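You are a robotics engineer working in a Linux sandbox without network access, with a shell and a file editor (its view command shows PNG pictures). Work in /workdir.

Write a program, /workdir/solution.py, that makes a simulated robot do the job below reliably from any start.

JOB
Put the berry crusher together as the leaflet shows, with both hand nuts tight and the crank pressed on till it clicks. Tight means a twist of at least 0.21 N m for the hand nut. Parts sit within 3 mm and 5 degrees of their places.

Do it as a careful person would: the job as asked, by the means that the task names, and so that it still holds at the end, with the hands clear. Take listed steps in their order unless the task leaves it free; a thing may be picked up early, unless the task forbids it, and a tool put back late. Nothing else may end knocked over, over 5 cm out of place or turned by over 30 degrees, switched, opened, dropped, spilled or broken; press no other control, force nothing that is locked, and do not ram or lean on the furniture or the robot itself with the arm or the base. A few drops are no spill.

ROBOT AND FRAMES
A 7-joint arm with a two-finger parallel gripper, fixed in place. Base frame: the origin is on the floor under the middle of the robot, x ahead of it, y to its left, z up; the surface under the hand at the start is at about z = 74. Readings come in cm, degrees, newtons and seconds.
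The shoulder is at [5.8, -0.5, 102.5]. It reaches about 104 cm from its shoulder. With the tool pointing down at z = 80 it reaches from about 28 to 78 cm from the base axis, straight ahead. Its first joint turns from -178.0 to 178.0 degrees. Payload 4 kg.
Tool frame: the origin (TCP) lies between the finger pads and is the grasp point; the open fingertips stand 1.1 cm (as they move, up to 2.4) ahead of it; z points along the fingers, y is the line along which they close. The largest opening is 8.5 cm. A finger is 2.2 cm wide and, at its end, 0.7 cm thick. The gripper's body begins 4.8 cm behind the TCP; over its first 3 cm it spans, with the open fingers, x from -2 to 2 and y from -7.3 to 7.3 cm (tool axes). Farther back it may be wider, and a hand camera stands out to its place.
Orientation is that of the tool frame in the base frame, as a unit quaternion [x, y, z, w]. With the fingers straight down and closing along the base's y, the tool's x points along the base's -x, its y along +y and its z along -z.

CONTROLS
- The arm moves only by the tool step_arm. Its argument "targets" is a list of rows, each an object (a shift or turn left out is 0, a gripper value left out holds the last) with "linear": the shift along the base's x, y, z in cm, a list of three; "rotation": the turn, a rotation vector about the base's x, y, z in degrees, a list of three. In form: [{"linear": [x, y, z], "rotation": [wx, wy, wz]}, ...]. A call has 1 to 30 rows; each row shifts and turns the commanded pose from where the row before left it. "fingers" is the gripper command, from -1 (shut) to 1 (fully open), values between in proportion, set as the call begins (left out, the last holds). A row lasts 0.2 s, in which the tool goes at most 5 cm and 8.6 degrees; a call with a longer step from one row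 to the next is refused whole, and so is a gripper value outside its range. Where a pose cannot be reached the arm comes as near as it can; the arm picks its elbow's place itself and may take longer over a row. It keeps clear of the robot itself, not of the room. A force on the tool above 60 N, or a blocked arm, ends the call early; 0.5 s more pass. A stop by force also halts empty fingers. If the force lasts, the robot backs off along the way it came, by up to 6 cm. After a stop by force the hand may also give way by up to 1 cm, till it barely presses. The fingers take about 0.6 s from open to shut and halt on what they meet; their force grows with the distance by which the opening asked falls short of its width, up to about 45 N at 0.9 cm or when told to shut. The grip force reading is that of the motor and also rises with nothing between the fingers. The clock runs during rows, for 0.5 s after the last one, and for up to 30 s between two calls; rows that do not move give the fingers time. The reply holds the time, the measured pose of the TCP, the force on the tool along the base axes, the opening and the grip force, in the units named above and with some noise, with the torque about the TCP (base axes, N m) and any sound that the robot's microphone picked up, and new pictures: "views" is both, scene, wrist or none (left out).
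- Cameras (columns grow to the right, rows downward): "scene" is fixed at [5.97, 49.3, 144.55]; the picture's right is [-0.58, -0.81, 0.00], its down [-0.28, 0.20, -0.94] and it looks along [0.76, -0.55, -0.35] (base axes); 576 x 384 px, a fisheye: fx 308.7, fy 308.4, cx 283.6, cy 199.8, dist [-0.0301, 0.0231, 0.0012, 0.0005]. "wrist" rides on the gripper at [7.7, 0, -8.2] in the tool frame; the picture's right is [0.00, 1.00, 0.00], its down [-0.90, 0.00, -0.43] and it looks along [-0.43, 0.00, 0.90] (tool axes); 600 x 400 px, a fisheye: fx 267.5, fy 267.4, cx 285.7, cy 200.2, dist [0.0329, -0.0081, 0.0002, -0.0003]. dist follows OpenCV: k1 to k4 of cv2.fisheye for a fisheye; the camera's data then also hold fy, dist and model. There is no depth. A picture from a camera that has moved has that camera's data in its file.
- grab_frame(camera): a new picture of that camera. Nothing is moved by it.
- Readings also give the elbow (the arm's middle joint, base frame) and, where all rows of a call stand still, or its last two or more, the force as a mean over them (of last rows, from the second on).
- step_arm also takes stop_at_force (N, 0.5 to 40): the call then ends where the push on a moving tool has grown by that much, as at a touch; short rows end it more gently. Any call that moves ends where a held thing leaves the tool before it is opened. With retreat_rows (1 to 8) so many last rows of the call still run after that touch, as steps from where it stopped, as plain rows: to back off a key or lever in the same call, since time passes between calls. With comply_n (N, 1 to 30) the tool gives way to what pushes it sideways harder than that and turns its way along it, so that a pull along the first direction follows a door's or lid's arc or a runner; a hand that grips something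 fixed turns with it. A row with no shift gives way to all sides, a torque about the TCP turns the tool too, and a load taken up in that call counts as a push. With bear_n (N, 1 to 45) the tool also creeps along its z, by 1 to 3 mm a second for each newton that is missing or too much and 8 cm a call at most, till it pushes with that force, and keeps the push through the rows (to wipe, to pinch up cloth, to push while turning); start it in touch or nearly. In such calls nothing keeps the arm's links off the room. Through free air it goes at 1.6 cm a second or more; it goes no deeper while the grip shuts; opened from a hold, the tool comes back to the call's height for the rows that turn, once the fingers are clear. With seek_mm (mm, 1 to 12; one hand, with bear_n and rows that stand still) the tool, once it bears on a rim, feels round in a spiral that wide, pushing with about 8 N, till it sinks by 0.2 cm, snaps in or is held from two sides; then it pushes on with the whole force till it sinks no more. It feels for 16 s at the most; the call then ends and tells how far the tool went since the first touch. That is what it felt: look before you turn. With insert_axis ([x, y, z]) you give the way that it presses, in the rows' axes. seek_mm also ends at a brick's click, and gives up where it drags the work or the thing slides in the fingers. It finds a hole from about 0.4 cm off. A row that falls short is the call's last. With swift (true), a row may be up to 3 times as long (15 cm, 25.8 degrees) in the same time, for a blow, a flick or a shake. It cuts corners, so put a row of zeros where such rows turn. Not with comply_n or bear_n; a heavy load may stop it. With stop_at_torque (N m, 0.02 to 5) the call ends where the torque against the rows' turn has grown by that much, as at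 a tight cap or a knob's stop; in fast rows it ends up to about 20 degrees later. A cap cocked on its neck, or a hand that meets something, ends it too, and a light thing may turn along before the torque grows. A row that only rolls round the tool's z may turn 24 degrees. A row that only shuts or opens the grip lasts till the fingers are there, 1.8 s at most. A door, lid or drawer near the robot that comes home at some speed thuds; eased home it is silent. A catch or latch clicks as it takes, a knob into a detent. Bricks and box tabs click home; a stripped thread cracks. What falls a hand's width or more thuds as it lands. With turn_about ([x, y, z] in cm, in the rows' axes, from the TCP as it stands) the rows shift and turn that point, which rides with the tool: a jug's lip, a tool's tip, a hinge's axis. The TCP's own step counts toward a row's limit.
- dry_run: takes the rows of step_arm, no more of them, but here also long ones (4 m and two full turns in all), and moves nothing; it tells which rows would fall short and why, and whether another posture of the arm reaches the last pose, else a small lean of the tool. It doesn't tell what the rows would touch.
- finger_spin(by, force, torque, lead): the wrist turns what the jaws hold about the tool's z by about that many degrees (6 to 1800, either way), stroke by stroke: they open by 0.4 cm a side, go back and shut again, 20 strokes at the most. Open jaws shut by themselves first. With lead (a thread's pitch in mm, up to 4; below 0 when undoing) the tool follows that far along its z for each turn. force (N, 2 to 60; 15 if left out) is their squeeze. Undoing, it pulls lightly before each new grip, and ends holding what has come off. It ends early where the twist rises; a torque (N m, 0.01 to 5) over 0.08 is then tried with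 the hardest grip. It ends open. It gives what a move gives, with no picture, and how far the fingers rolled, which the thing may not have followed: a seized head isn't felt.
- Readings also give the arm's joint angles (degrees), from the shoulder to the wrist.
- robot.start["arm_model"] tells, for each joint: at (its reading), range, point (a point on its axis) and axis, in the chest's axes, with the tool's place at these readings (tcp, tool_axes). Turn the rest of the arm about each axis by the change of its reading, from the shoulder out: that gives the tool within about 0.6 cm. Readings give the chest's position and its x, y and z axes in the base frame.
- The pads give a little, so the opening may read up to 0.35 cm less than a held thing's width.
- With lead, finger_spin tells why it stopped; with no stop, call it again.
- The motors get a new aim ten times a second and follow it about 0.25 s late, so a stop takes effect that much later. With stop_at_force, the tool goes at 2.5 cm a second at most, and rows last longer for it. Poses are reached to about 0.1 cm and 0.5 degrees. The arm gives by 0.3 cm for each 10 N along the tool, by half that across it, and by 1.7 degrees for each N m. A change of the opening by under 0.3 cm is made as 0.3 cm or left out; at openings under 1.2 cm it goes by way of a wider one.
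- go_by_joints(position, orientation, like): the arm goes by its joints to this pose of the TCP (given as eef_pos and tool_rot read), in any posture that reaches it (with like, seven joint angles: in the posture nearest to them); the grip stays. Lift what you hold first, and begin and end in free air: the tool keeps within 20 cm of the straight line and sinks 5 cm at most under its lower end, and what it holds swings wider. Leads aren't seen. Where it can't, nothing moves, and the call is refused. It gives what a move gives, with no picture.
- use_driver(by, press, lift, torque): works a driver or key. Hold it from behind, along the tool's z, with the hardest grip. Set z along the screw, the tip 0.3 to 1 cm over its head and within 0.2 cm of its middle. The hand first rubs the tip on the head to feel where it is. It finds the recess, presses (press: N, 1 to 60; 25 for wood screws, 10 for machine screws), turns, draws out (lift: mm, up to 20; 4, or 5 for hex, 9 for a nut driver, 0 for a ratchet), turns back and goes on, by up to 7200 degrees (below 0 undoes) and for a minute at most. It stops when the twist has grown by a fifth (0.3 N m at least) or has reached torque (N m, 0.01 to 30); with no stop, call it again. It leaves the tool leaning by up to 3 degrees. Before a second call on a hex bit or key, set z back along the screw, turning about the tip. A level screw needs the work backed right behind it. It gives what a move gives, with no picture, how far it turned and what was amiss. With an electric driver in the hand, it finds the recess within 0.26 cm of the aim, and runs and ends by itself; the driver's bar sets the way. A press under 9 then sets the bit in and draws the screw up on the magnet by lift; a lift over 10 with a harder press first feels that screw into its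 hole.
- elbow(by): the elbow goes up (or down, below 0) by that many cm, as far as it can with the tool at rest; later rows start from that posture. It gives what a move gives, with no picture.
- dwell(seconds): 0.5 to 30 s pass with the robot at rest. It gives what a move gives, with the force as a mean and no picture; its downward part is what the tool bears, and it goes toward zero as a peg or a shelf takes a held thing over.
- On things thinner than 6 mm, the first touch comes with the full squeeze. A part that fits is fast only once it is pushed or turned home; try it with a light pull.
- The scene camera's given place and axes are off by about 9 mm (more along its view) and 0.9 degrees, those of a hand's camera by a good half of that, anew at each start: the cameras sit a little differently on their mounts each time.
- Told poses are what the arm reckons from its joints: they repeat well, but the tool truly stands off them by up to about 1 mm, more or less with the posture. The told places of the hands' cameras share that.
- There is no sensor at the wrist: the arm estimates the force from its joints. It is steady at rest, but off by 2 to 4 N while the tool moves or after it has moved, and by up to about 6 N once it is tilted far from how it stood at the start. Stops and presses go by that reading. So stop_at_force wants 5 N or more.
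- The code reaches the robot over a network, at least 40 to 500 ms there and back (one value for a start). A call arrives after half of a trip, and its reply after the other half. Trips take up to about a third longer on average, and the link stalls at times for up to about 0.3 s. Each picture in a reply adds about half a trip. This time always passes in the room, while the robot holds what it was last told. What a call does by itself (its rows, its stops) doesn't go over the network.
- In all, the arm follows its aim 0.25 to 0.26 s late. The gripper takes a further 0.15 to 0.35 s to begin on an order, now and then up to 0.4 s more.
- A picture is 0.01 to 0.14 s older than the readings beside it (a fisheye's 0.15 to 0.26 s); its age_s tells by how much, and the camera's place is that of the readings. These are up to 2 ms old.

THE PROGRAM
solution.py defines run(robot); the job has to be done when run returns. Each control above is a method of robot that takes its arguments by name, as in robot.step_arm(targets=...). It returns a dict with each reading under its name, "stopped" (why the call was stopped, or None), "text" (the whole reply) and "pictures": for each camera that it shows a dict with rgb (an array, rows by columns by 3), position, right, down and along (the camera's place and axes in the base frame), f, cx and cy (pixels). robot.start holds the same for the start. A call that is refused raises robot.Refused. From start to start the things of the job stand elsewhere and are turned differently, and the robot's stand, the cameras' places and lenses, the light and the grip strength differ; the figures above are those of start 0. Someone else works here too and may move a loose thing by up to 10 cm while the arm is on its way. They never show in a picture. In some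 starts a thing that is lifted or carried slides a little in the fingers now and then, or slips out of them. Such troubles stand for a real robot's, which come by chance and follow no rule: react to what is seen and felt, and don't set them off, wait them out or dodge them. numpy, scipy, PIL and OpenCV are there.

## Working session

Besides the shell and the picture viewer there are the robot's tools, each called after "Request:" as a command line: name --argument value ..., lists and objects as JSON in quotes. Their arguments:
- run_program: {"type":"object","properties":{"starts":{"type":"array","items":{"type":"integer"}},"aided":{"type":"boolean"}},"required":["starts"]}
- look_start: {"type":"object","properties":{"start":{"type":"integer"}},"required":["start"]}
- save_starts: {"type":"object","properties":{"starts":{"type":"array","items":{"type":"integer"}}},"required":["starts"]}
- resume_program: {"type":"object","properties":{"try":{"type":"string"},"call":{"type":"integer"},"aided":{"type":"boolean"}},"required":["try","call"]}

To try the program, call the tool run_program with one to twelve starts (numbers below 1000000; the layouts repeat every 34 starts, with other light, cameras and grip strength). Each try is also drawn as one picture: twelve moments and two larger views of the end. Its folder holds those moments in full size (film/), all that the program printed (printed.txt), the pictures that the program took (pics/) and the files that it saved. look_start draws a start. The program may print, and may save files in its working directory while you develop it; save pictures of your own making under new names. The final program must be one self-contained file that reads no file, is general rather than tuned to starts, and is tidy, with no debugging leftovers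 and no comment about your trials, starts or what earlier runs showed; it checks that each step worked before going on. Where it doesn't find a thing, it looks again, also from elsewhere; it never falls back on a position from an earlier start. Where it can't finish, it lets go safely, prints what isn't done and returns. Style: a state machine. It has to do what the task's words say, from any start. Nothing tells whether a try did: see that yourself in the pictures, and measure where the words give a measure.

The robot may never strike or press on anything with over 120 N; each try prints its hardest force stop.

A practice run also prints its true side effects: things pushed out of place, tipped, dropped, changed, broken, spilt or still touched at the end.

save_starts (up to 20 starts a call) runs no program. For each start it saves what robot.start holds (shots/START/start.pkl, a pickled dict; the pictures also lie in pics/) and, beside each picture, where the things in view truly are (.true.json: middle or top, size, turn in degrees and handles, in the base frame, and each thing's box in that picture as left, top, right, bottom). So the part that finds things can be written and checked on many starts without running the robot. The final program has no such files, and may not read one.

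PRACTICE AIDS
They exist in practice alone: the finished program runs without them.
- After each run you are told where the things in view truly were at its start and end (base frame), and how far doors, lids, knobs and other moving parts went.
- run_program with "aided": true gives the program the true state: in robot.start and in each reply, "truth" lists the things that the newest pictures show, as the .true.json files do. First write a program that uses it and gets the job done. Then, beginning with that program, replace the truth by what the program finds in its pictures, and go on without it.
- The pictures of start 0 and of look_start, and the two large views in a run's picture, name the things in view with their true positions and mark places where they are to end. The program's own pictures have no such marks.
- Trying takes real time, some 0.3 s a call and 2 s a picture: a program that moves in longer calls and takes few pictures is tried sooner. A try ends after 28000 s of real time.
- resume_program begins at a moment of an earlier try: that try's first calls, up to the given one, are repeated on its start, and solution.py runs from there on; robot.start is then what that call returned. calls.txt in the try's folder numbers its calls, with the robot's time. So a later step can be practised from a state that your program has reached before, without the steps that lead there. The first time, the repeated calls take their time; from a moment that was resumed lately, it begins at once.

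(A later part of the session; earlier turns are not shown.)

View /tmp/a.png

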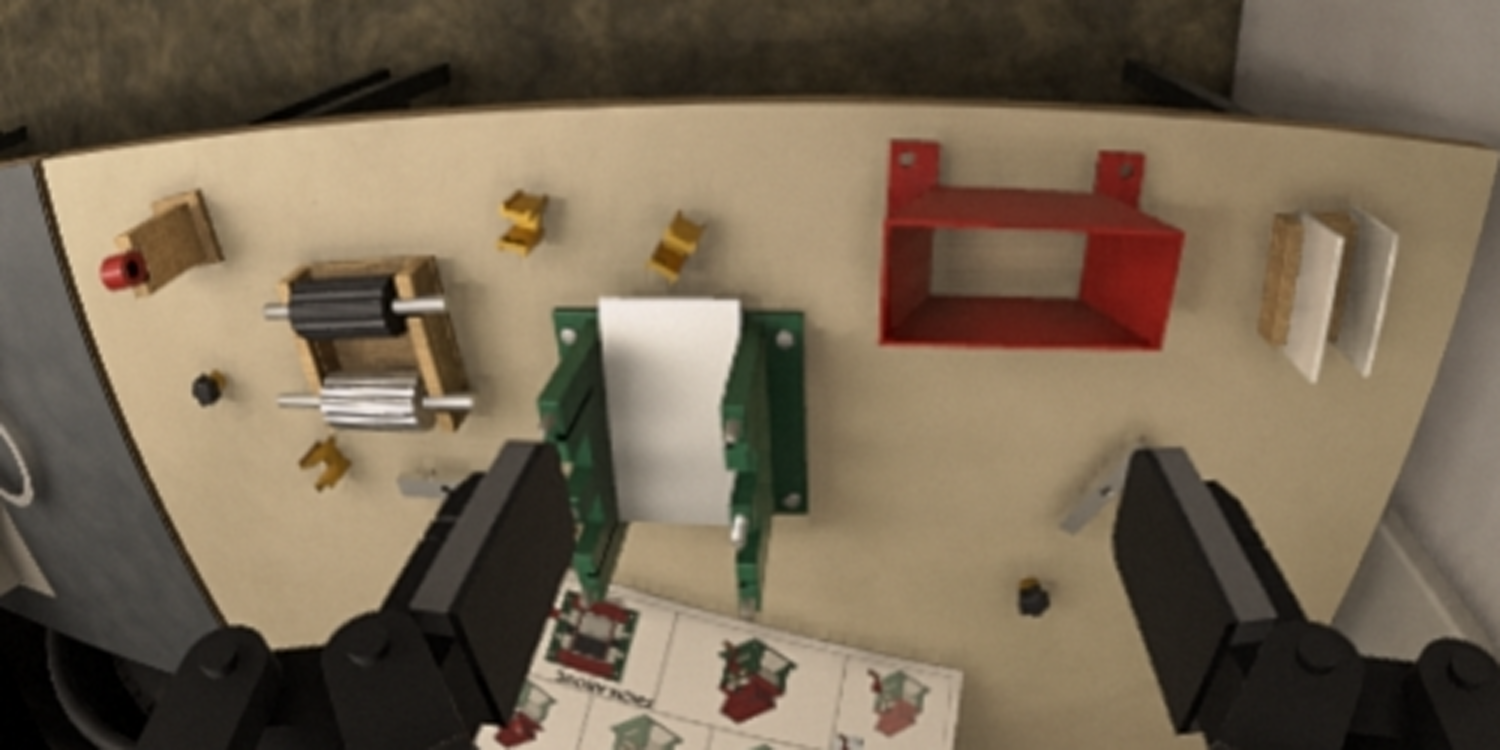

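```bash
cd /workdir; cat > dev/base.py <<'EOF'
import numpy as np, cv2, math
from scipy.spatial.transform import Rotation as Rot
R0=np.array([[1.,0,0],[0,-1,0],[0,0,-1]])
CAM=np.array([7.7,0,-8.2]); ALONG=np.array([-0.43,0,0.903])
def rz(a): return Rot.from_euler('z',a,degrees=True).as_matrix()
def ry(a): return Rot.from_euler('y',a,degrees=True).as_matrix()
def rx(a): return Rot.from_euler('x',a,degrees=True).as_matrix()
def wrap(a): return (a+180)%360-180
def ori(h,t=0): return rz(h)@ry(t)@R0
class Arm:
    def __init__(s,robot):
        s.r=robot; s.take(robot.start); s.sync()
    def sync(s):
        s.p=s.pos.copy(); s.R=s.rot.copy()
    def take(s,o):
        s.o=o; s.pos=np.array(o['eef_pos']); s.rot=Rot.from_quat(o['tool_rot']).as_matrix(); return o
    def home(s,p):
        az=math.degrees(math.atan2(p[1],p[0]-6))
        s.take(s.r.go_by_joints(position=list(p),orientation=list(Rot.from_matrix(ori(az)).as_quat()),like=[az,25,0,75,0,80,0])); s.sync(); s.h=az; s.t=0
        print('home',s.o['joint angles'])
    def goh(s,p,h,t=0,step=4.5,**kw):
        p=np.array(p,float)
        az=math.degrees(math.atan2(p[1],p[0]-6)); h=az+wrap(h-az)
        n=max(1,int(math.ceil(max(np.linalg.norm(p-s.p)/step,np.hypot(h-s.h,t-s.t)/8.))))
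        rows=[];Rp=s.R
        for i in range(1,n+1):
            R=ori(s.h+(h-s.h)*i/n,s.t+(t-s.t)*i/n)
            rows.append({'linear':list((p-s.p)/n),'rotation':list(Rot.from_matrix(R@Rp.T).as_rotvec(degrees=True))}); Rp=R
        s.h=h;s.t=t
        while rows:
            o=s.take(s.r.step_arm(targets=rows[:30],**kw)); rows=rows[30:]
            if o['stopped']: print('STOP',o['text']); s.sync(); return o
        s.p=p; s.R=Rp
        if np.linalg.norm(s.pos-p)>0.4 or Rot.from_matrix(s.rot@Rp.T).magnitude()>0.03: print('SHORT',(s.pos-p).round(2),o['joint angles']); s.sync()
        return o
    def view(s,T,h,t,d,name,zsafe=None):
        R=ori(h,t); p=np.array(T)-R@ALONG*d-R@CAM
        if zsafe:
            s.goh([s.p[0],s.p[1],max(zsafe,s.p[2])],s.h,s.t); s.goh([p[0],p[1],max(zsafe,p[2])],h,t)
        s.goh(p,h,t)
        s.take(s.r.dwell(seconds=0.5))
        o=s.r.grab_frame(camera='wrist'); c=o['pictures']['wrist']
        print(name,h,t,'err',(s.pos-s.p).round(2), s.o['joint angles'],(s.rot.T@(c['position']-s.pos)).round(3),(s.rot.T@c['along']).round(4))
        s.log.append(dict(name=name,cam=c,o={k:v for k,v in s.o.items() if k!='pictures'}))
        return o
    log=[]
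EOF
cat dev/base.py > solution.py; cat >> solution.py <<'EOF'
def run(robot):
    import pickle
    a=Arm(robot)
    a.home([45,0,110])
    F=np.array([58.7,1.2,86])
    for h,t,d in [(-160,0,22),(-130,10,22),(-90,0,20),(-90,25,24),(-45,10,22),(0,-20,20),(0,0,20),(45,10,22),(90,0,20),(90,25,24),(130,10,22),(160,0,22)]:
        a.view(F,h,t,d,'frame')
    for dx,dy,h,t in [(-4,5.3,90,-15),(4,5.3,90,-15),(4,-5.3,90,20),(-4,-5.3,90,20),(-4,-5.3,-90,-15),(4,-5.3,-90,-15),(0,-5.3,-90,25)]:
        a.view(F+[dx,dy,1],h,t,16,'framenear',97)
    B=[43.8,-7.2,75.7]
    for h,t,d in [(-166,15,15),(-150,0,15),(-104,15,15),(166,-20,16)]: a.view(B,h,t,d,'bearing',100)
    for T,hs in (([56.9,-21.8,77.2],[(-87,-20,18),(-87,20,22),(-130,10,20),(3,-20,17)]),([56.9,-30,77.2],[(-87,20,14.5),(-45,20,14.5)]),([49.3,-21.2,77.2],[(-177,0,18),(-87,-20,18)])):
        for h,t,d in hs: a.view(T,h,t,d,'roller',100)
    for h,t,d in [(-83,25,17),(-83,-15,17),(-150,20,17),(7,20,17),(60,20,17),(97,20,16)]: a.view([44.4,-40.4,80.5],h,t,d,'crank',100)
    for h,t,d in [(-90,25,14.5),(-90,-22,14.5),(-150,10,14.5)]: a.view([57.9,-41,75.3],h,t,d,'nut',100)
    for h,t,d in [(57,25,15),(57,-22,15),(147,20,16),(-123,25,15)]: a.view([64.5,32.7,74.9],h,t,d,'keeper',100)
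    for h,t,d in [(0,-22,22),(0,15,22),(90,-10,22),(90,15,23),(180,10,22),(135,10,22)]: a.view([45.6,23.7,78],h,t,d,'hopper',100)
    for h,t,d in [(5,-22,18),(5,20,19),(95,15,19),(140,10,19),(95,-22,19)]: a.view([47.2,46.2,77.6],h,t,d,'board',100)
    pickle.dump(a.log,open('survey.pkl','wb'))
EOF
```

```text
(no output)
```

Request:
run_program --starts '[9]'

```text
start 9: the program crashed; ended at 207 s after 122 calls; force stops 0; side effects: none; picture: runs/006_start9/film.png
truly, at the start (base frame, cm): brass bearing middle [45.5, 2.8, 75.7], turned -123.0 degrees; brass bearing middle [69.3, -9.4, 75.7], turned -86.0 degrees; brass bearing middle [43.8, -7.2, 75.7], turned 76.0 degrees; brass bearing middle [64.5, -29.9, 75.7], turned -69.0 degrees; splash board middle [47.0, 48.4, 77.6], turned 5.0 degrees; splash board middle [47.4, 44.0, 77.6], turned 5.0 degrees; long drive roller middle [56.9, -21.8, 77.2], turned 3.0 degrees; black idle roller middle [49.3, -21.2, 77.2], turned 3.0 degrees; keeper bar middle [65.9, -18.1, 74.9], turned 3.0 degrees; keeper bar middle [64.5, 32.7, 74.9], turned -123.0 degrees; red hopper middle [45.6, 23.7, 77.6], turned -1.0 degrees; hand nut middle [57.9, -41.0, 75.3], turned -166.0 degrees; hand nut middle [75.9, 28.6, 75.3], turned -120.0 degrees; red crank middle [44.4, -40.4, 79.6], turned -83.0 degrees
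truly, at the end (base frame, cm): brass bearing middle [45.5, 2.8, 75.7], turned -123.0 degrees; brass bearing middle [69.3, -9.4, 75.7], turned -86.0 degrees; brass bearing middle [43.8, -7.2, 75.7], turned 76.0 degrees; brass bearing middle [64.5, -29.9, 75.7], turned -69.0 degrees; splash board middle [47.0, 48.4, 77.6], turned 5.0 degrees; splash board middle [47.4, 44.0, 77.6], turned 5.0 degrees; long drive roller middle [56.9, -21.8, 77.2], turned 3.0 degrees; black idle roller middle [49.3, -21.2, 77.2], turned 3.0 degrees; keeper bar middle [65.9, -18.1, 74.9], turned 3.0 degrees; keeper bar middle [64.5, 32.7, 74.9], turned -123.0 degrees; red hopper middle [45.6, 23.7, 77.6], turned -1.0 degrees; hand nut middle [57.9, -41.0, 75.3], turned -166.0 degrees; hand nut middle [75.9, 28.6, 75.3], turned -120.0 degrees; red crank middle [44.4, -40.4, 79.6], turned -83.0 degrees; roller cradle middle [53.2, -21.0, 75.8], turned -87.0 degrees; crank rest middle [44.2, -38.8, 77.9], turned -83.0 degrees
-04  9.033e-01]
framenear -90 -15 err [-0.08  0.16 -0.03] [16.1, 41.9, 18.8, 70.3, 2.8, 70.1, -93.1] [ 7.736 -0.048 -8.256] [-4.293e-01  2.000e-04  9.032e-01]
framenear -90 25 err [-0.07  0.12 -0.03] [-17.2, 40.7, 5.0, 74.4, -27.2, 76.3, -60.1] [ 7.7   -0.074 -8.268] [-0.4314  0.001   0.9021]
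bearing -166 15 err [-0.16  0.11 -0.05] [-15.8, 26.8, 1.8, 130.5, -40.8, 13.2, -109.8] [ 7.612 -0.053 -8.246] [-4.298e-01  1.000e-04  9.030e-01]
bearing -150 0 err [-0.11  0.16 -0.  ] [0.9, 32.0, 14.6, 115.4, -13.8, 34.3, -127.4] [ 7.674 -0.073 -8.259] [-4.295e-01  7.000e-04  9.031e-01]
bearing -104 15 err [-0.1   0.17 -0.01] [-17.1, 32.3, 7.6, 116.7, -30.9, 38.1, -54.9] [ 7.724 -0.061 -8.266] [-0.4316  0.0017  0.9021]
bearing 166 -20 err [-0.12 -0.02 -0.05] [-29.6, 49.2, -30.6, 89.2, 20.7, 68.6, 158.3] [ 7.69  -0.041 -8.297] [-4.291e-01  1.000e-04  9.033e-01]
roller -87 -20 err [-0.07 -0.05 -0.02] [6.7, 42.2, 26.8, 91.6, 2.7, 43.8, -76.6] [ 7.747 -0.069 -8.224] [-0.4301  0.0019  0.9028]
roller -87 20 err [-0.03 -0.   -0.12] [-30.7, 55.2, 14.2, 54.1, -25.8, 86.8, -42.2] [ 7.696 -0.059 -8.277] [-4.309e-01 -1.000e-04  9.024e-01]
roller -130 10 err [-0.04 -0.03 -0.15] [-18.1, 41.8, 23.3, 83.3, -29.4, 60.2, -79.2] [ 7.669 -0.043 -8.274] [-4.309e-01  9.000e-04  9.025e-01]
roller 3 -20 err [ 0.02 -0.04 -0.12] [-37.2, 35.0, -9.0, 106.4, -14.8, 22.3, 45.6] [ 7.771  0.046 -8.216] [-4.308e-01 -9.000e-04  9.024e-01]
roller -87 20 err [ 0.06 -0.05 -0.15] [-33.8, 60.7, 12.3, 51.9, -24.8, 83.5, -40.1] [ 7.673 -0.076 -8.243] [-4.310e-01  4.000e-04  9.024e-01]
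SHORT [-0.37  0.07 -0.14] [-34.9, 60.7, 0.1, 17.9, -8.9, 117.5, -27.1]
Traceback (most recent call last):
  File "solution.py", line 59, in run
    for h,t,d in hs: a.view(T,h,t,d,'roller',100)
                     ~~~~~~^^^^^^^^^^^^^^^^^^^^^^
  File "solution.py", line 40, in view
    s.goh(p,h,t)
    ~~~~~^^^^^^^
  File "solution.py", line 31, in goh
    o=s.take(s.r.step_arm(targets=rows[:30],**kw)); rows=rows[30:]
             ~~~~~~~~~~~~^^^^^^^^^^^^^^^^^^^^^^^^
Refused: row 1 steps farther than a row can; nothing moved
```

```bash
cd /workdir; python3 - <<'EOF'
import re
s=open('dev/base.py').read()
s=s.replace("        rows=[];Rp=s.R\n","        rows=[];Rp=s.R\n        w=Rot.from_matrix(ori(s.h,s.t)@Rp.T).as_rotvec(degrees=True); m=int(np.linalg.norm(w)/8)+1\n        if np.linalg.norm(w)>0.2: rows=[{'rotation':list(w/m)}]*m; Rp=ori(s.h,s.t)\n")
open('dev/base.py','w').write(s)
t=open('solution.py').read(); t=t[t.index('def run('):].replace("(-45,20,14.5)","(-130,20,14.5)")
open('solution.py','w').write(s+t)
EOF
```

```text
(no output)
```

Request:
run_program --starts '[9]'

```text
start 9: the program ran to its end; ended at 451 s after 255 calls; force stops 0; side effects: none; picture: runs/007_start9/film.png
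truly, at the start (base frame, cm): brass bearing middle [45.5, 2.8, 75.7], turned -123.0 degrees; brass bearing middle [69.3, -9.4, 75.7], turned -86.0 degrees; brass bearing middle [43.8, -7.2, 75.7], turned 76.0 degrees; brass bearing middle [64.5, -29.9, 75.7], turned -69.0 degrees; splash board middle [47.0, 48.4, 77.6], turned 5.0 degrees; splash board middle [47.4, 44.0, 77.6], turned 5.0 degrees; long drive roller middle [56.9, -21.8, 77.2], turned 3.0 degrees; black idle roller middle [49.3, -21.2, 77.2], turned 3.0 degrees; keeper bar middle [65.9, -18.1, 74.9], turned 3.0 degrees; keeper bar middle [64.5, 32.7, 74.9], turned -123.0 degrees; red hopper middle [45.6, 23.7, 77.6], turned -1.0 degrees; hand nut middle [57.9, -41.0, 75.3], turned -166.0 degrees; hand nut middle [75.9, 28.6, 75.3], turned -120.0 degrees; red crank middle [44.4, -40.4, 79.6], turned -83.0 degrees
truly, at the end (base frame, cm): brass bearing middle [45.5, 2.8, 75.7], turned -123.0 degrees; brass bearing middle [69.3, -9.4, 75.7], turned -86.0 degrees; brass bearing middle [43.8, -7.2, 75.7], turned 76.0 degrees; brass bearing middle [64.5, -29.9, 75.7], turned -69.0 degrees; splash board middle [47.0, 48.4, 77.6], turned 5.0 degrees; splash board middle [47.4, 44.0, 77.6], turned 5.0 degrees; long drive roller middle [56.9, -21.8, 77.2], turned 3.0 degrees; black idle roller middle [49.3, -21.2, 77.2], turned 3.0 degrees; keeper bar middle [65.9, -18.1, 74.9], turned 3.0 degrees; keeper bar middle [64.5, 32.7, 74.9], turned -123.0 degrees; red hopper middle [45.6, 23.7, 77.6], turned -1.0 degrees; hand nut middle [57.9, -41.0, 75.3], turned -166.0 degrees; hand nut middle [75.9, 28.6, 75.3], turned -120.0 degrees; red crank middle [44.4, -40.4, 79.6], turned -83.0 degrees; board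 stand middle [47.2, 46.2, 75.2], turned -85.0 degrees
7.1, 87.4, 94.1, 174.8] [ 7.679 -0.064 -8.255] [-0.4301  0.0018  0.9027]
SHORT [ 0.    0.   -0.04] [-4.6, 75.6, -113.8, 67.1, 87.4, 94.1, 174.8]
SHORT [12.82  7.78 -0.04] [-4.6, 75.6, -113.8, 67.1, 87.4, 94.1, 174.8]
SHORT [12.82  7.78 11.15] [-4.6, 75.6, -113.8, 67.1, 87.4, 94.1, 174.8]
hopper 0 15 err [ 0.    0.   -0.01] [-4.6, 75.6, -113.8, 67.1, 87.4, 94.1, 174.8] [ 7.679 -0.064 -8.255] [-0.4301  0.0017  0.9028]
SHORT [ 0.    0.   -0.04] [-4.6, 75.6, -113.8, 67.1, 87.4, 94.1, 174.8]
SHORT [17.54  8.07 -0.04] [-4.6, 75.6, -113.8, 67.1, 87.4, 94.1, 174.8]
hopper 90 -10 err [-0.03  0.03  0.03] [-16.6, 75.2, -104.3, 100.7, 72.3, 90.5, 2.4] [ 7.685  0.077 -8.278] [-0.4306 -0.002   0.9025]
hopper 90 15 err [-0.03  0.04  0.01] [11.0, 60.5, -73.1, 78.6, 59.4, 95.8, 7.5] [ 7.628  0.077 -8.229] [-0.4316 -0.0023  0.9021]
hopper 180 10 err [0.02 0.04 0.01] [-9.2, 64.2, -95.3, 109.8, 73.5, 87.5, 78.9] [ 7.66  -0.036 -8.261] [-4.299e-01 -8.000e-04  9.028e-01]
hopper 135 10 err [-0.06 -0.01 -0.  ] [0.2, 57.8, -82.0, 98.9, 65.6, 85.5, 40.6] [ 7.598e+00 -5.000e-03 -8.274e+00] [-4.285e-01 -6.000e-04  9.035e-01]
board 5 -22 err [ 0.03 -0.04  0.04] [35.5, 50.2, -43.3, 86.5, 64.1, 59.5, -97.2] [ 7.798  0.055 -8.253] [-4.323e-01 -6.000e-04  9.017e-01]
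SHORT [-1.36 -0.24  0.1 ] [41.1, 66.0, -50.9, 8.3, 40.7, 116.2, -45.4]
SHORT [-1.37 -0.24 14.13] [42.6, 67.2, -49.0, 4.2, 40.2, 118.2, -43.7]
board 5 20 err [0. 0. 0.] [42.6, 67.2, -49.0, 4.2, 40.2, 118.2, -43.7] [ 7.722  0.037 -8.257] [-4.315e-01 -5.000e-04  9.021e-01]
SHORT [-0.01  0.   -0.03] [42.5, 67.2, -49.0, 4.4, 40.1, 118.1, -43.8]
SHORT [ 2.27 -2.74 -0.02] [41.3, 66.4, -49.7, 7.2, 39.3, 116.8, -44.9]
SHORT [ 2.25 -2.73 13.83] [41.5, 66.6, -49.6, 6.7, 39.5, 117.1, -44.2]
board 95 15 err [ 0.01 -0.01  0.01] [41.5, 66.5, -49.6, 6.7, 39.5, 117.1, -44.2] [ 7.74   0.046 -8.284] [-4.313e-01  7.000e-04  9.023e-01]
SHORT [-0.06 -0.06  0.01] [41.3, 66.3, -49.6, 7.5, 39.4, 116.9, -43.5]
SHORT [ 3.5  -1.33 -0.09] [41.7, 66.7, -49.4, 6.5, 39.6, 117.4, -42.1]
SHORT [ 3.49 -1.43 13.56] [42.5, 65.9, -28.5, 6.1, 20.0, 117.4, -38.7]
board 140 10 err [ 0.    0.   -0.05] [42.5, 65.9, -28.6, 6.2, 20.1, 117.4, -38.7] [ 7.702  0.065 -8.289] [-4.295e-01 -4.000e-04  9.031e-01]
SHORT [-0.1  -0.04 -0.2 ] [43.2, 66.0, -19.0, 5.4, 11.5, 118.0, -35.2]
SHORT [ 1.54  2.72 -0.13] [44.5, 64.6, 2.7, 7.2, -8.2, 117.4, -29.5]
board 95 -22 err [ 0.02 -0.   -0.05] [25.6, 43.7, -19.0, 84.9, -8.1, 41.0, 62.4] [ 7.681  0.058 -8.279] [-0.4299 -0.0011  0.9029]
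```

```bash
cd /workdir; cat > dev/mont.py <<'EOF'
import cv2,numpy as np
def mont(ims,cols,out='/tmp/a.png',labels=None):
    h=max(i.shape[0] for i in ims); w=max(i.shape[1] for i in ims); L=[]
    for k,i in enumerate(ims):
        b=np.zeros((h,w,3),np.uint8); b[:i.shape[0],:i.shape[1]]=i[:,:,::-1]
        if labels is not None: cv2.putText(b,str(labels[k]),(4,18),0,0.6,(0,255,255),2)
        L.append(b)
    while len(L)%cols: L.append(L[0]*0)
    cv2.imwrite(out,np.vstack([np.hstack(L[i:i+cols]) for i in range(0,len(L),cols)]))
def crop(im,cx,cy,w,h,s,g=1.0):
    M=np.array([[s,0,-(cx-w/2)*s],[0,s,-(cy-h/2)*s]],float)
    o=cv2.warpAffine(im,M,(int(w*s),int(h*s)),flags=cv2.INTER_CUBIC)
    return (255*(o/255.)**g).astype(np.uint8)
EOF
python3 -c "
import sys; sys.path.insert(0,'dev')
from geo import *; from mont import *
L=pickle.load(open('runs/007_start9/survey.pkl','rb'))
print([(i,l['name']) for i,l in enumerate(L)])
ids=[0,2,3,5,8,9]
mont([crop(L[i]['cam']['rgb'],286,190,310,290,2,0.75) for i in ids],3,labels=ids)
"; grep -n SHORT runs/007_start9/printed.txt | head
```

```text
[(0, 'frame'), (1, 'frame'), (2, 'frame'), (3, 'frame'), (4, 'frame'), (5, 'frame'), (6, 'frame'), (7, 'frame'), (8, 'frame'), (9, 'frame'), (10, 'frame'), (11, 'frame'), (12, 'framenear'), (13, 'framenear'), (14, 'framenear'), (15, 'framenear'), (16, 'framenear'), (17, 'framenear'), (18, 'framenear'), (19, 'bearing'), (20, 'bearing'), (21, 'bearing'), (22, 'bearing'), (23, 'roller'), (24, 'roller'), (25, 'roller'), (26, 'roller'), (27, 'roller'), (28, 'roller'), (29, 'roller'), (30, 'roller'), (31, 'crank'), (32, 'crank'), (33, 'crank'), (34, 'crank'), (35, 'crank'), (36, 'crank'), (37, 'nut'), (38, 'nut'), (39, 'nut'), (40, 'keeper'), (41, 'keeper'), (42, 'keeper'), (43, 'keeper'), (44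, 'hopper'), (45, 'hopper'), (46, 'hopper'), (47, 'hopper'), (48, 'hopper'), (49, 'hopper'), (50, 'board'), (51, 'board'), (52, 'board'), (53, 'board'), (54, 'board')]
33:SHORT [ 0.17  1.05 -0.16] [-55.7, 60.0, -14.6, 22.2, -0.7, 117.1, -37.5]
35:SHORT [-0.1   0.2  -1.05] [-56.6, 61.6, -15.6, 20.7, 0.0, 117.3, -36.8]
41:SHORT [-7.39  1.34  0.  ] [-32.2, 62.2, 18.5, 15.9, 1.4, 117.2, 52.5]
42:SHORT [-7.5   1.3  19.57] [-32.8, 63.0, 18.4, 14.1, 1.0, 118.4, 51.2]
44:SHORT [-0.11  0.2  -0.23] [-32.2, 61.5, 18.5, 17.7, 1.0, 116.3, 49.6]
45:SHORT [-7.66 -2.39 -0.19] [-32.6, 62.0, 18.4, 16.5, 0.5, 117.3, 48.2]
48:SHORT [ -2.1  -24.01   0.14] [6.3, 59.0, 0.3, 21.2, -7.0, 117.3, -18.3]
49:SHORT [ -2.3  -24.06  19.7 ] [5.6, 59.4, -6.5, 21.1, -0.5, 117.4, -16.2]
51:SHORT [-0.14 -0.05 -0.1 ] [6.3, 58.9, -6.2, 22.2, 0.7, 116.9, -13.0]
52:SHORT [ -0.2  -20.51  -0.1 ] [8.4, 58.6, 1.1, 22.4, -3.4, 117.2, -6.7]
```

View /tmp/a.png

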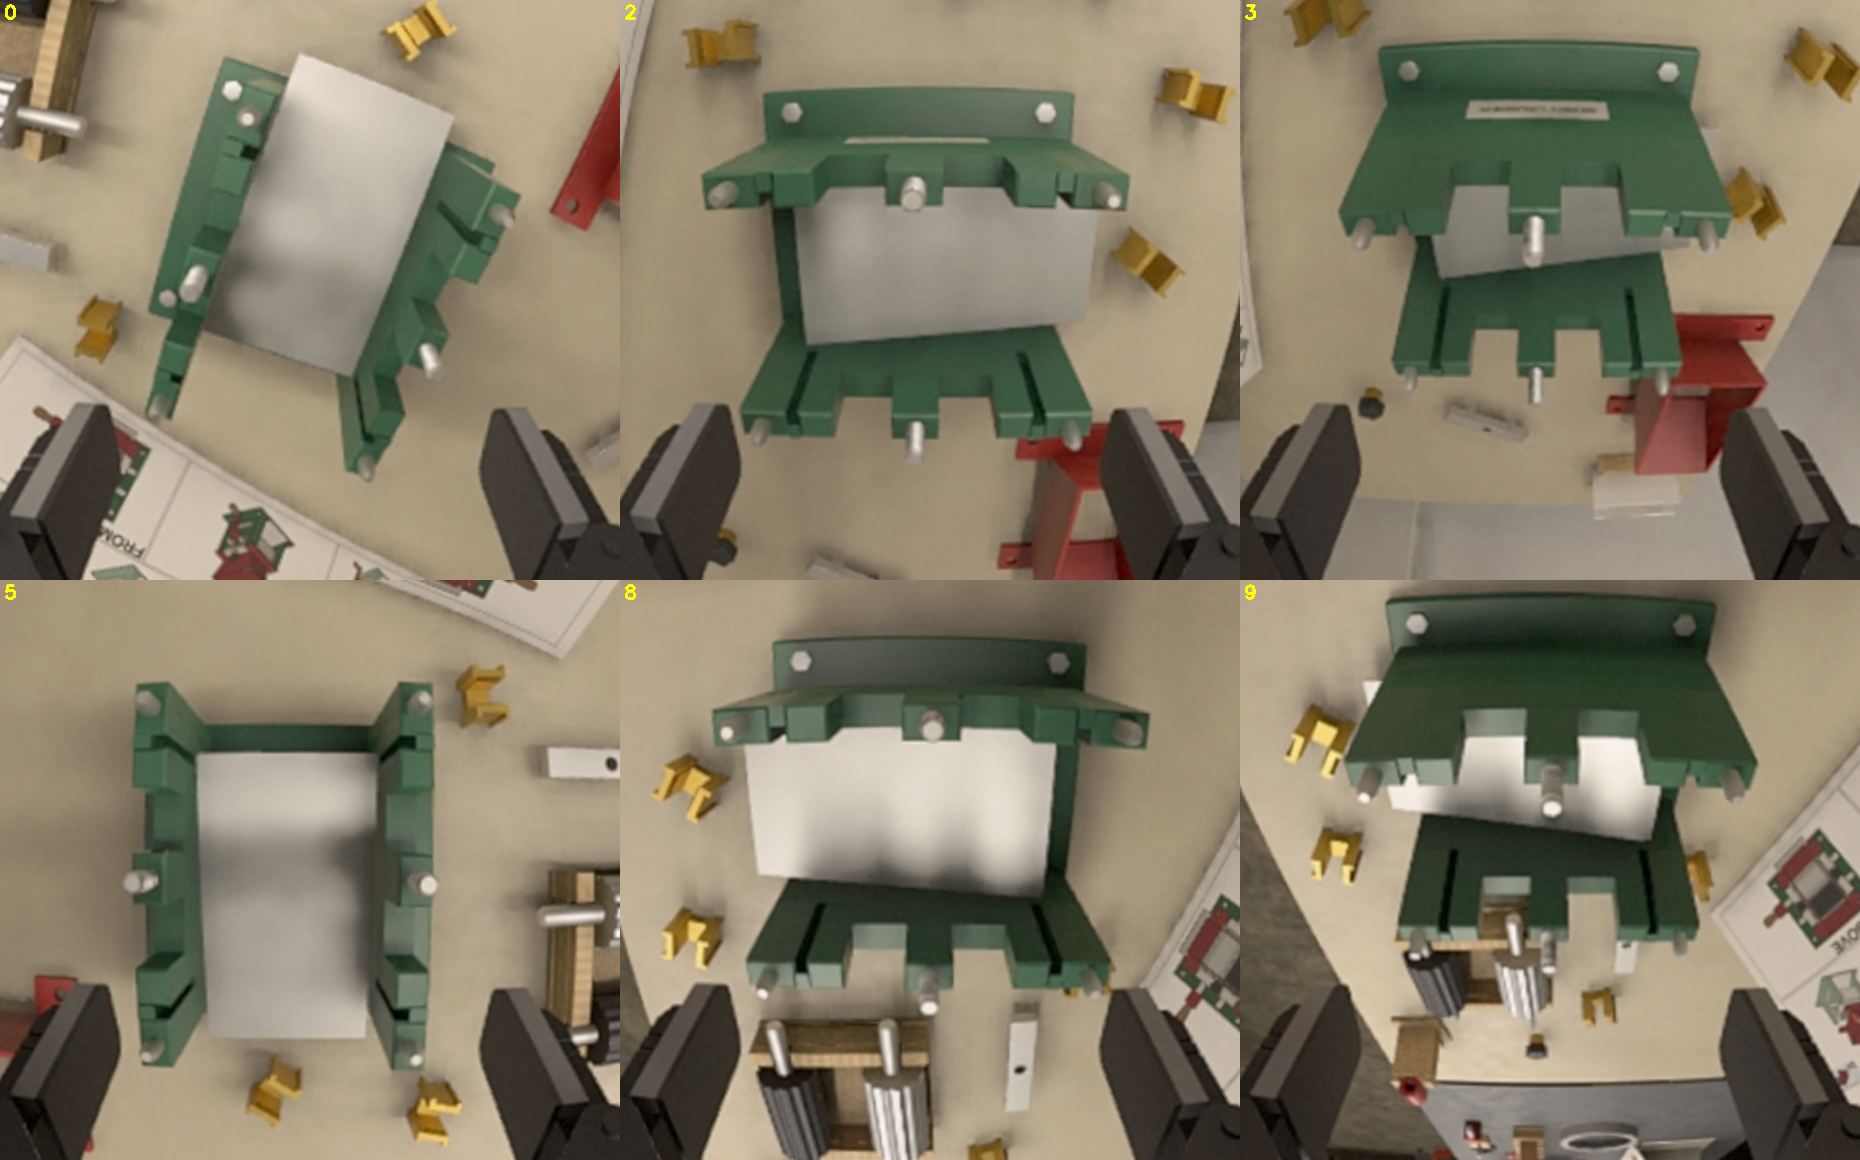

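```bash
cd /workdir; python3 -c "
import sys; sys.path.insert(0,'dev')
from geo import *; from mont import *
L=pickle.load(open('runs/007_start9/survey.pkl','rb'))
ids=[12,14,17,18]
mont([crop(L[i]['cam']['rgb'],286,190,300,150,3,0.7) for i in ids],2,labels=ids)
ids=[19,20,21,22,37,38,39,41]
mont([crop(L[i]['cam']['rgb'],286,195,110,110,4,0.7) for i in ids],4,'/tmp/b.png',labels=ids)
"
```

```text
(no output)
```

View /tmp/a.png

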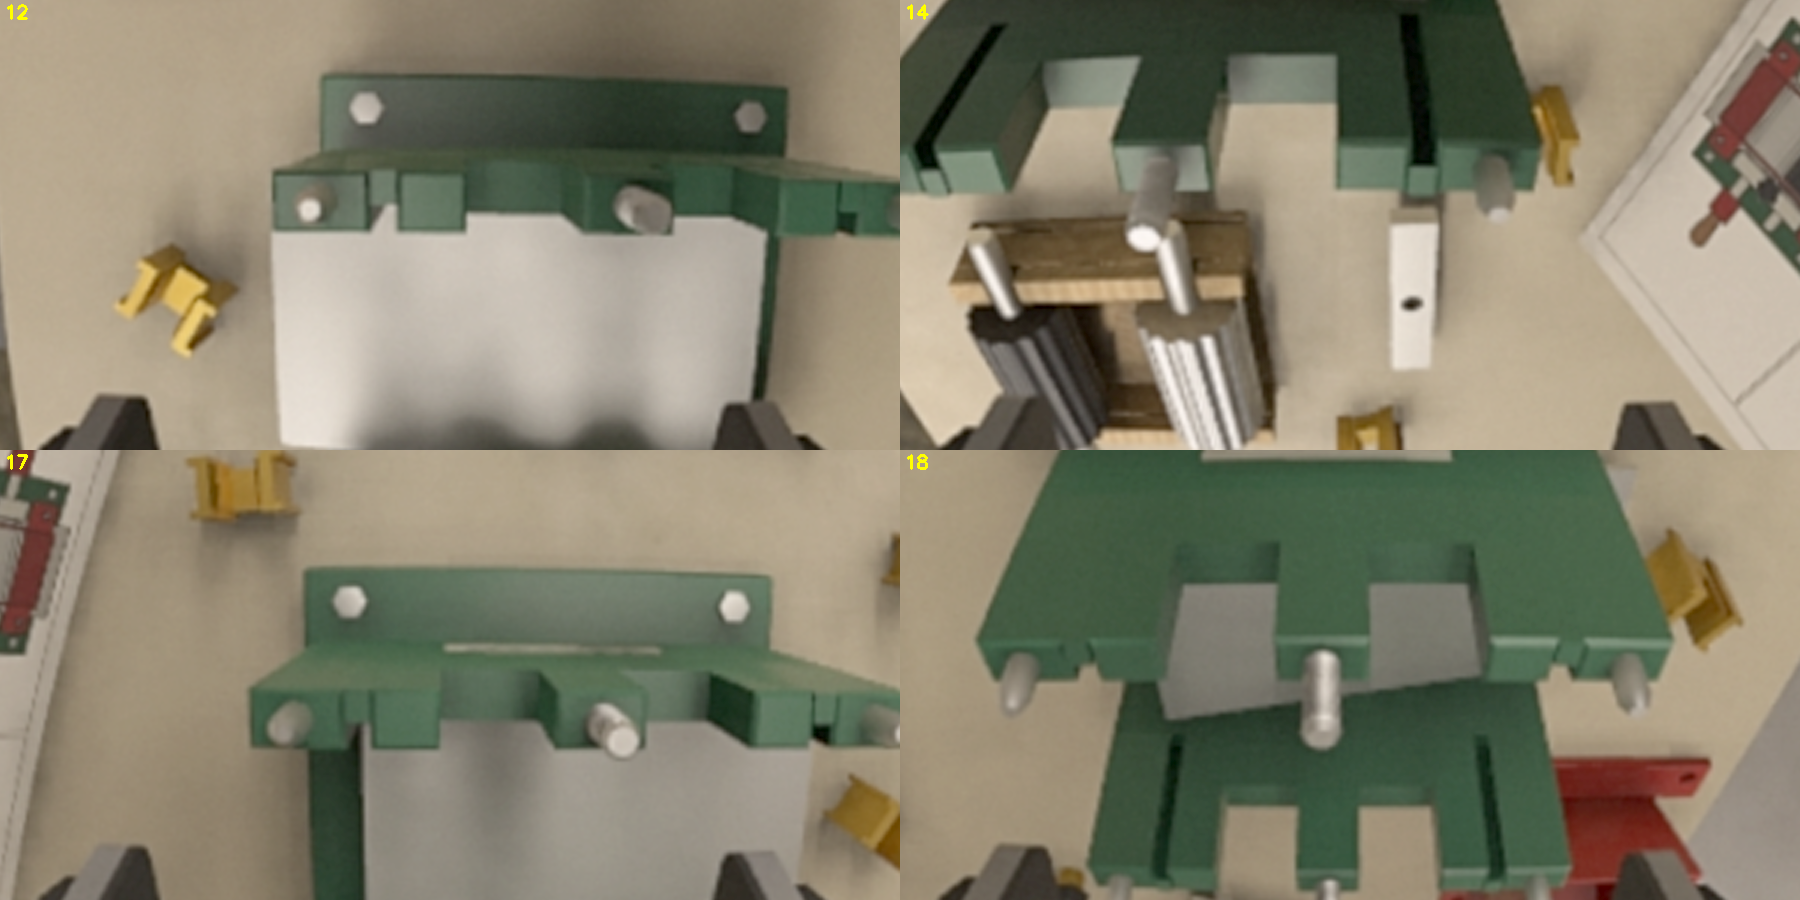

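View /tmp/b.png

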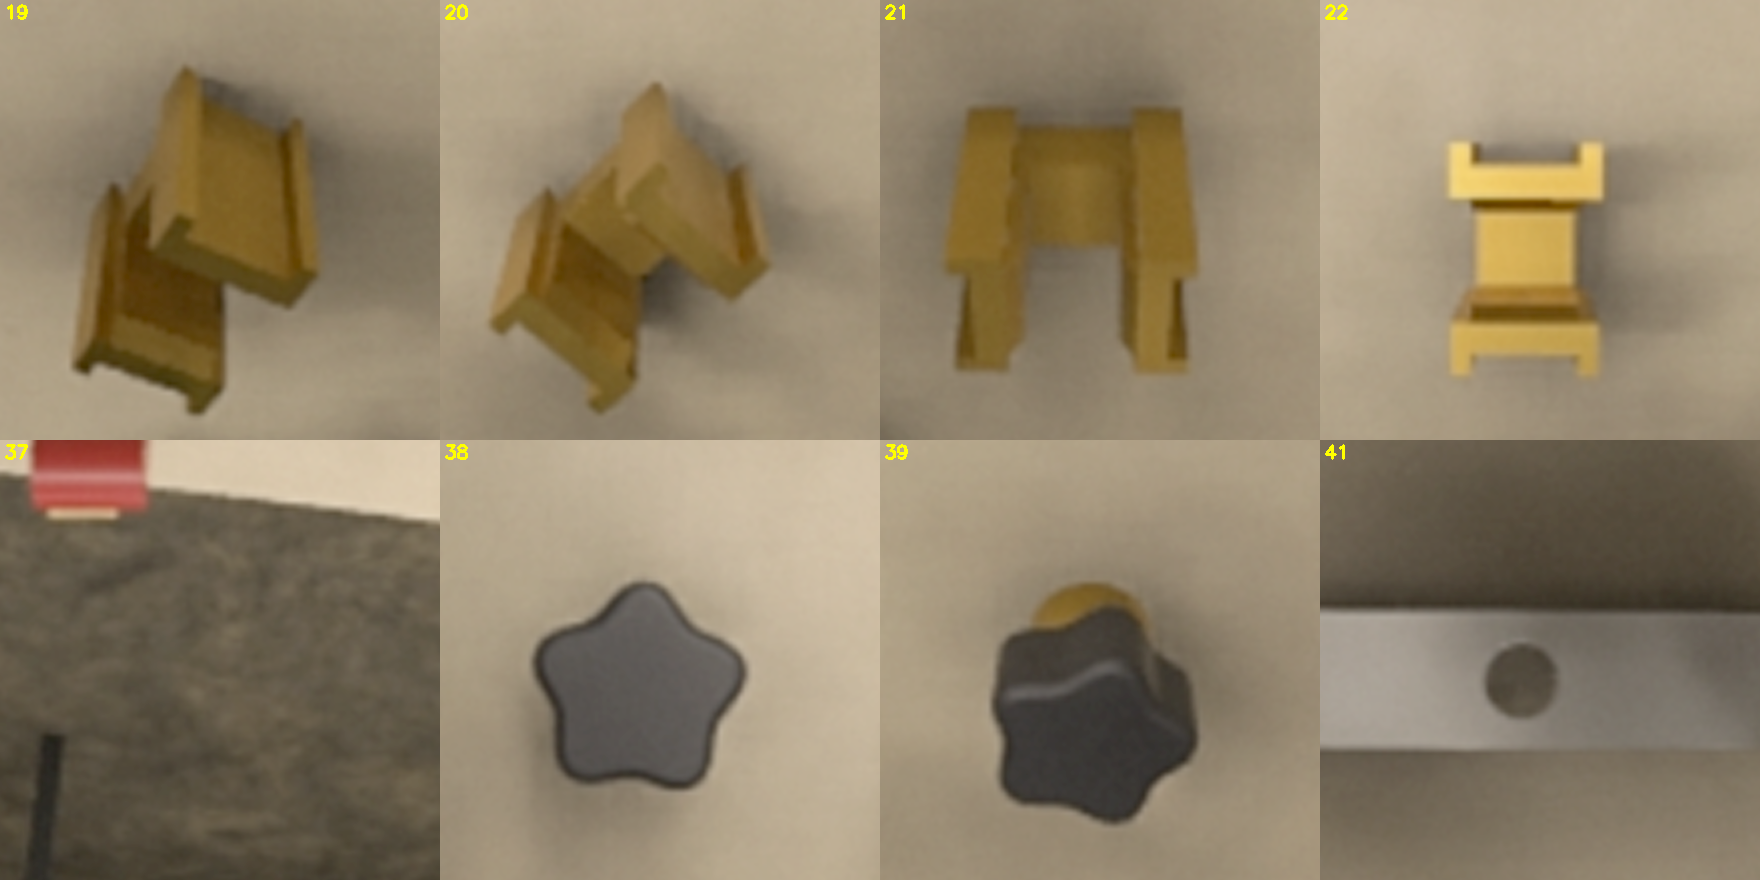

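```bash
cd /workdir; python3 -c "
import sys; sys.path.insert(0,'dev')
from geo import *; from mont import *
L=pickle.load(open('runs/007_start9/survey.pkl','rb'))
ids=[23,24,25,26,27,29]
mont([crop(L[i]['cam']['rgb'],286,190,300,240,2,0.75) for i in ids],3,labels=ids)
ids=[31,32,33,34,35,36]
mont([crop(L[i]['cam']['rgb'],286,180,200,180,3,0.7) for i in ids],3,'/tmp/b.png',labels=ids)
"
```

```text
(no output)
```

View /tmp/a.png

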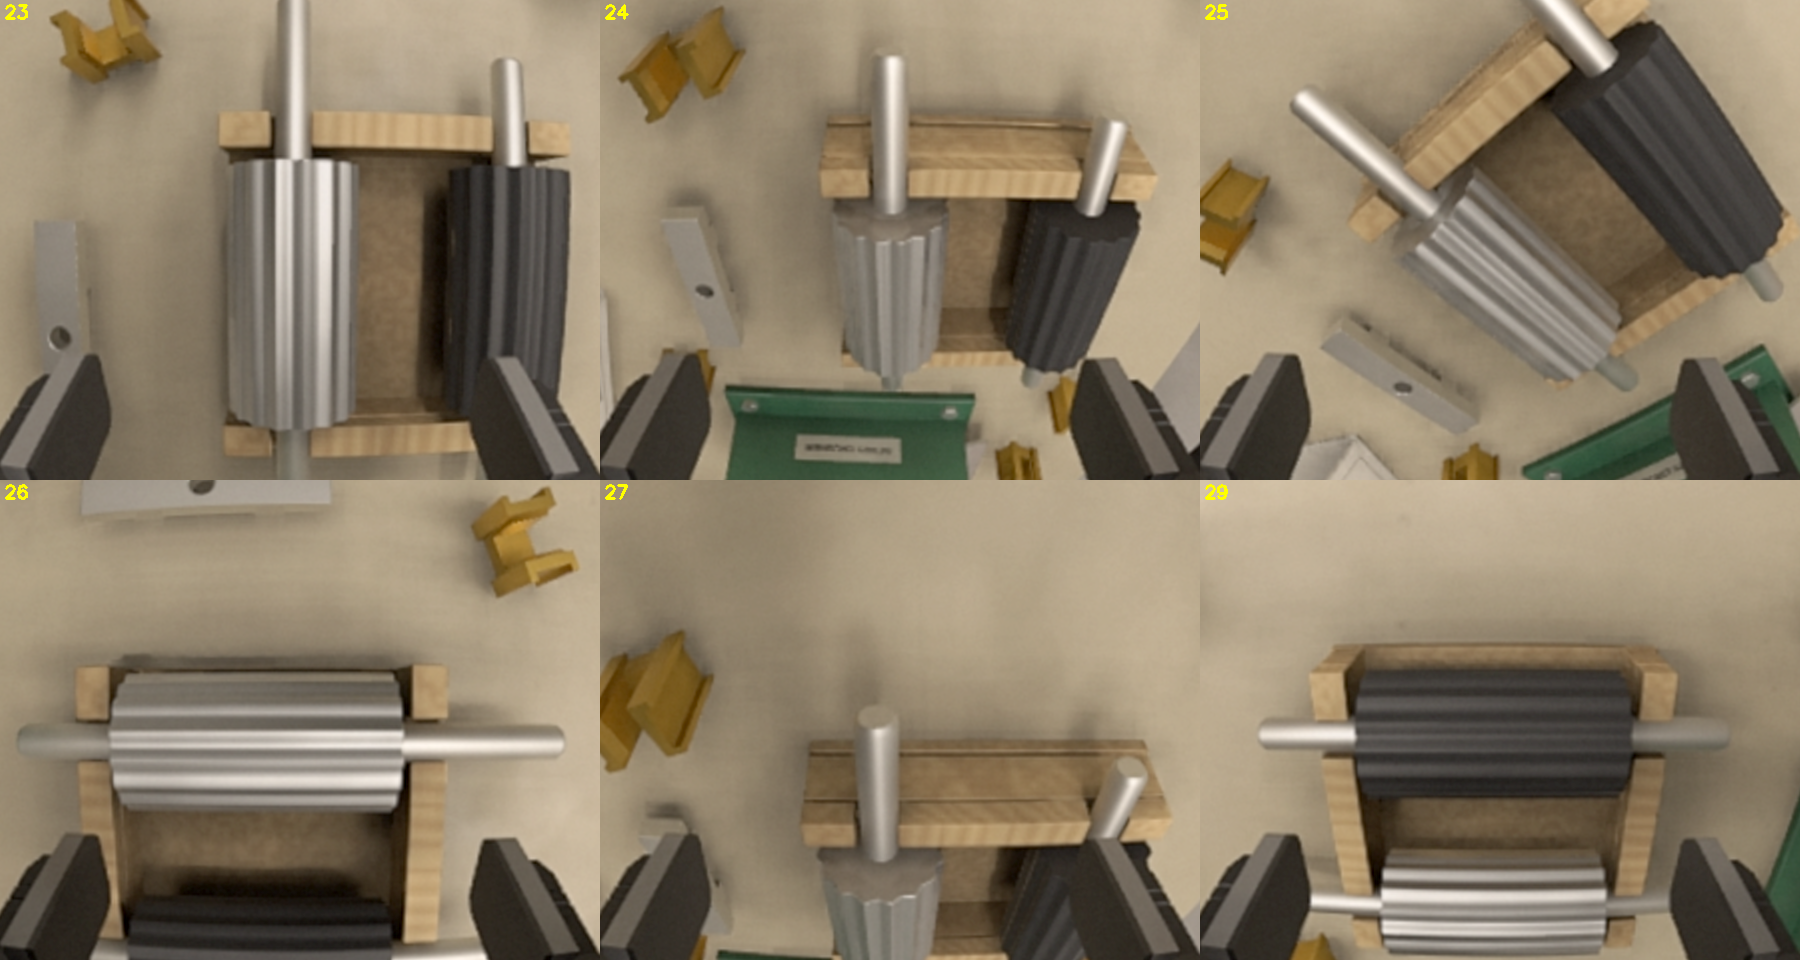

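View /tmp/b.png

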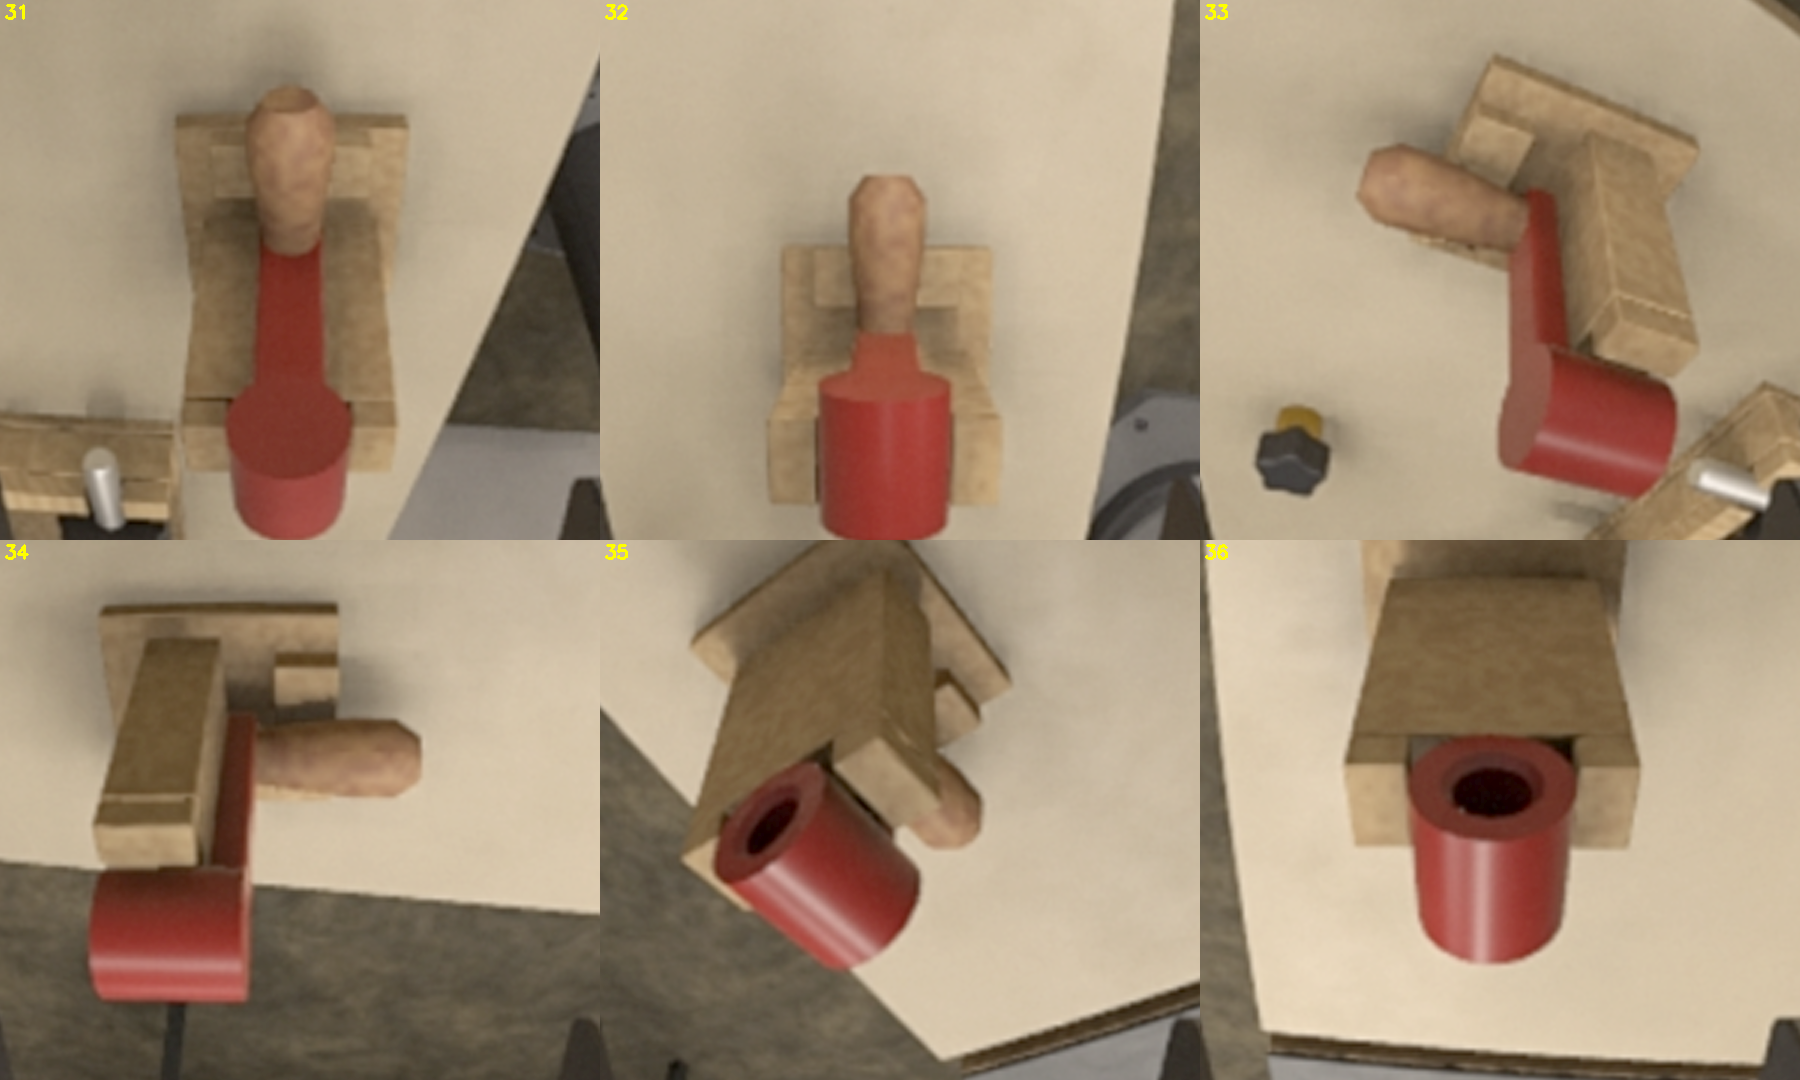

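```bash
cd /workdir; python3 -c "
import sys; sys.path.insert(0,'dev')
from geo import *; from mont import *
L=pickle.load(open('runs/007_start9/survey.pkl','rb'))
ids=[40,42,43,44,46,47,48,50,54]
mont([crop(L[i]['cam']['rgb'],286,190,330,260,1.6,0.75) for i in ids],3,labels=ids)
"
```

```text
(no output)
```

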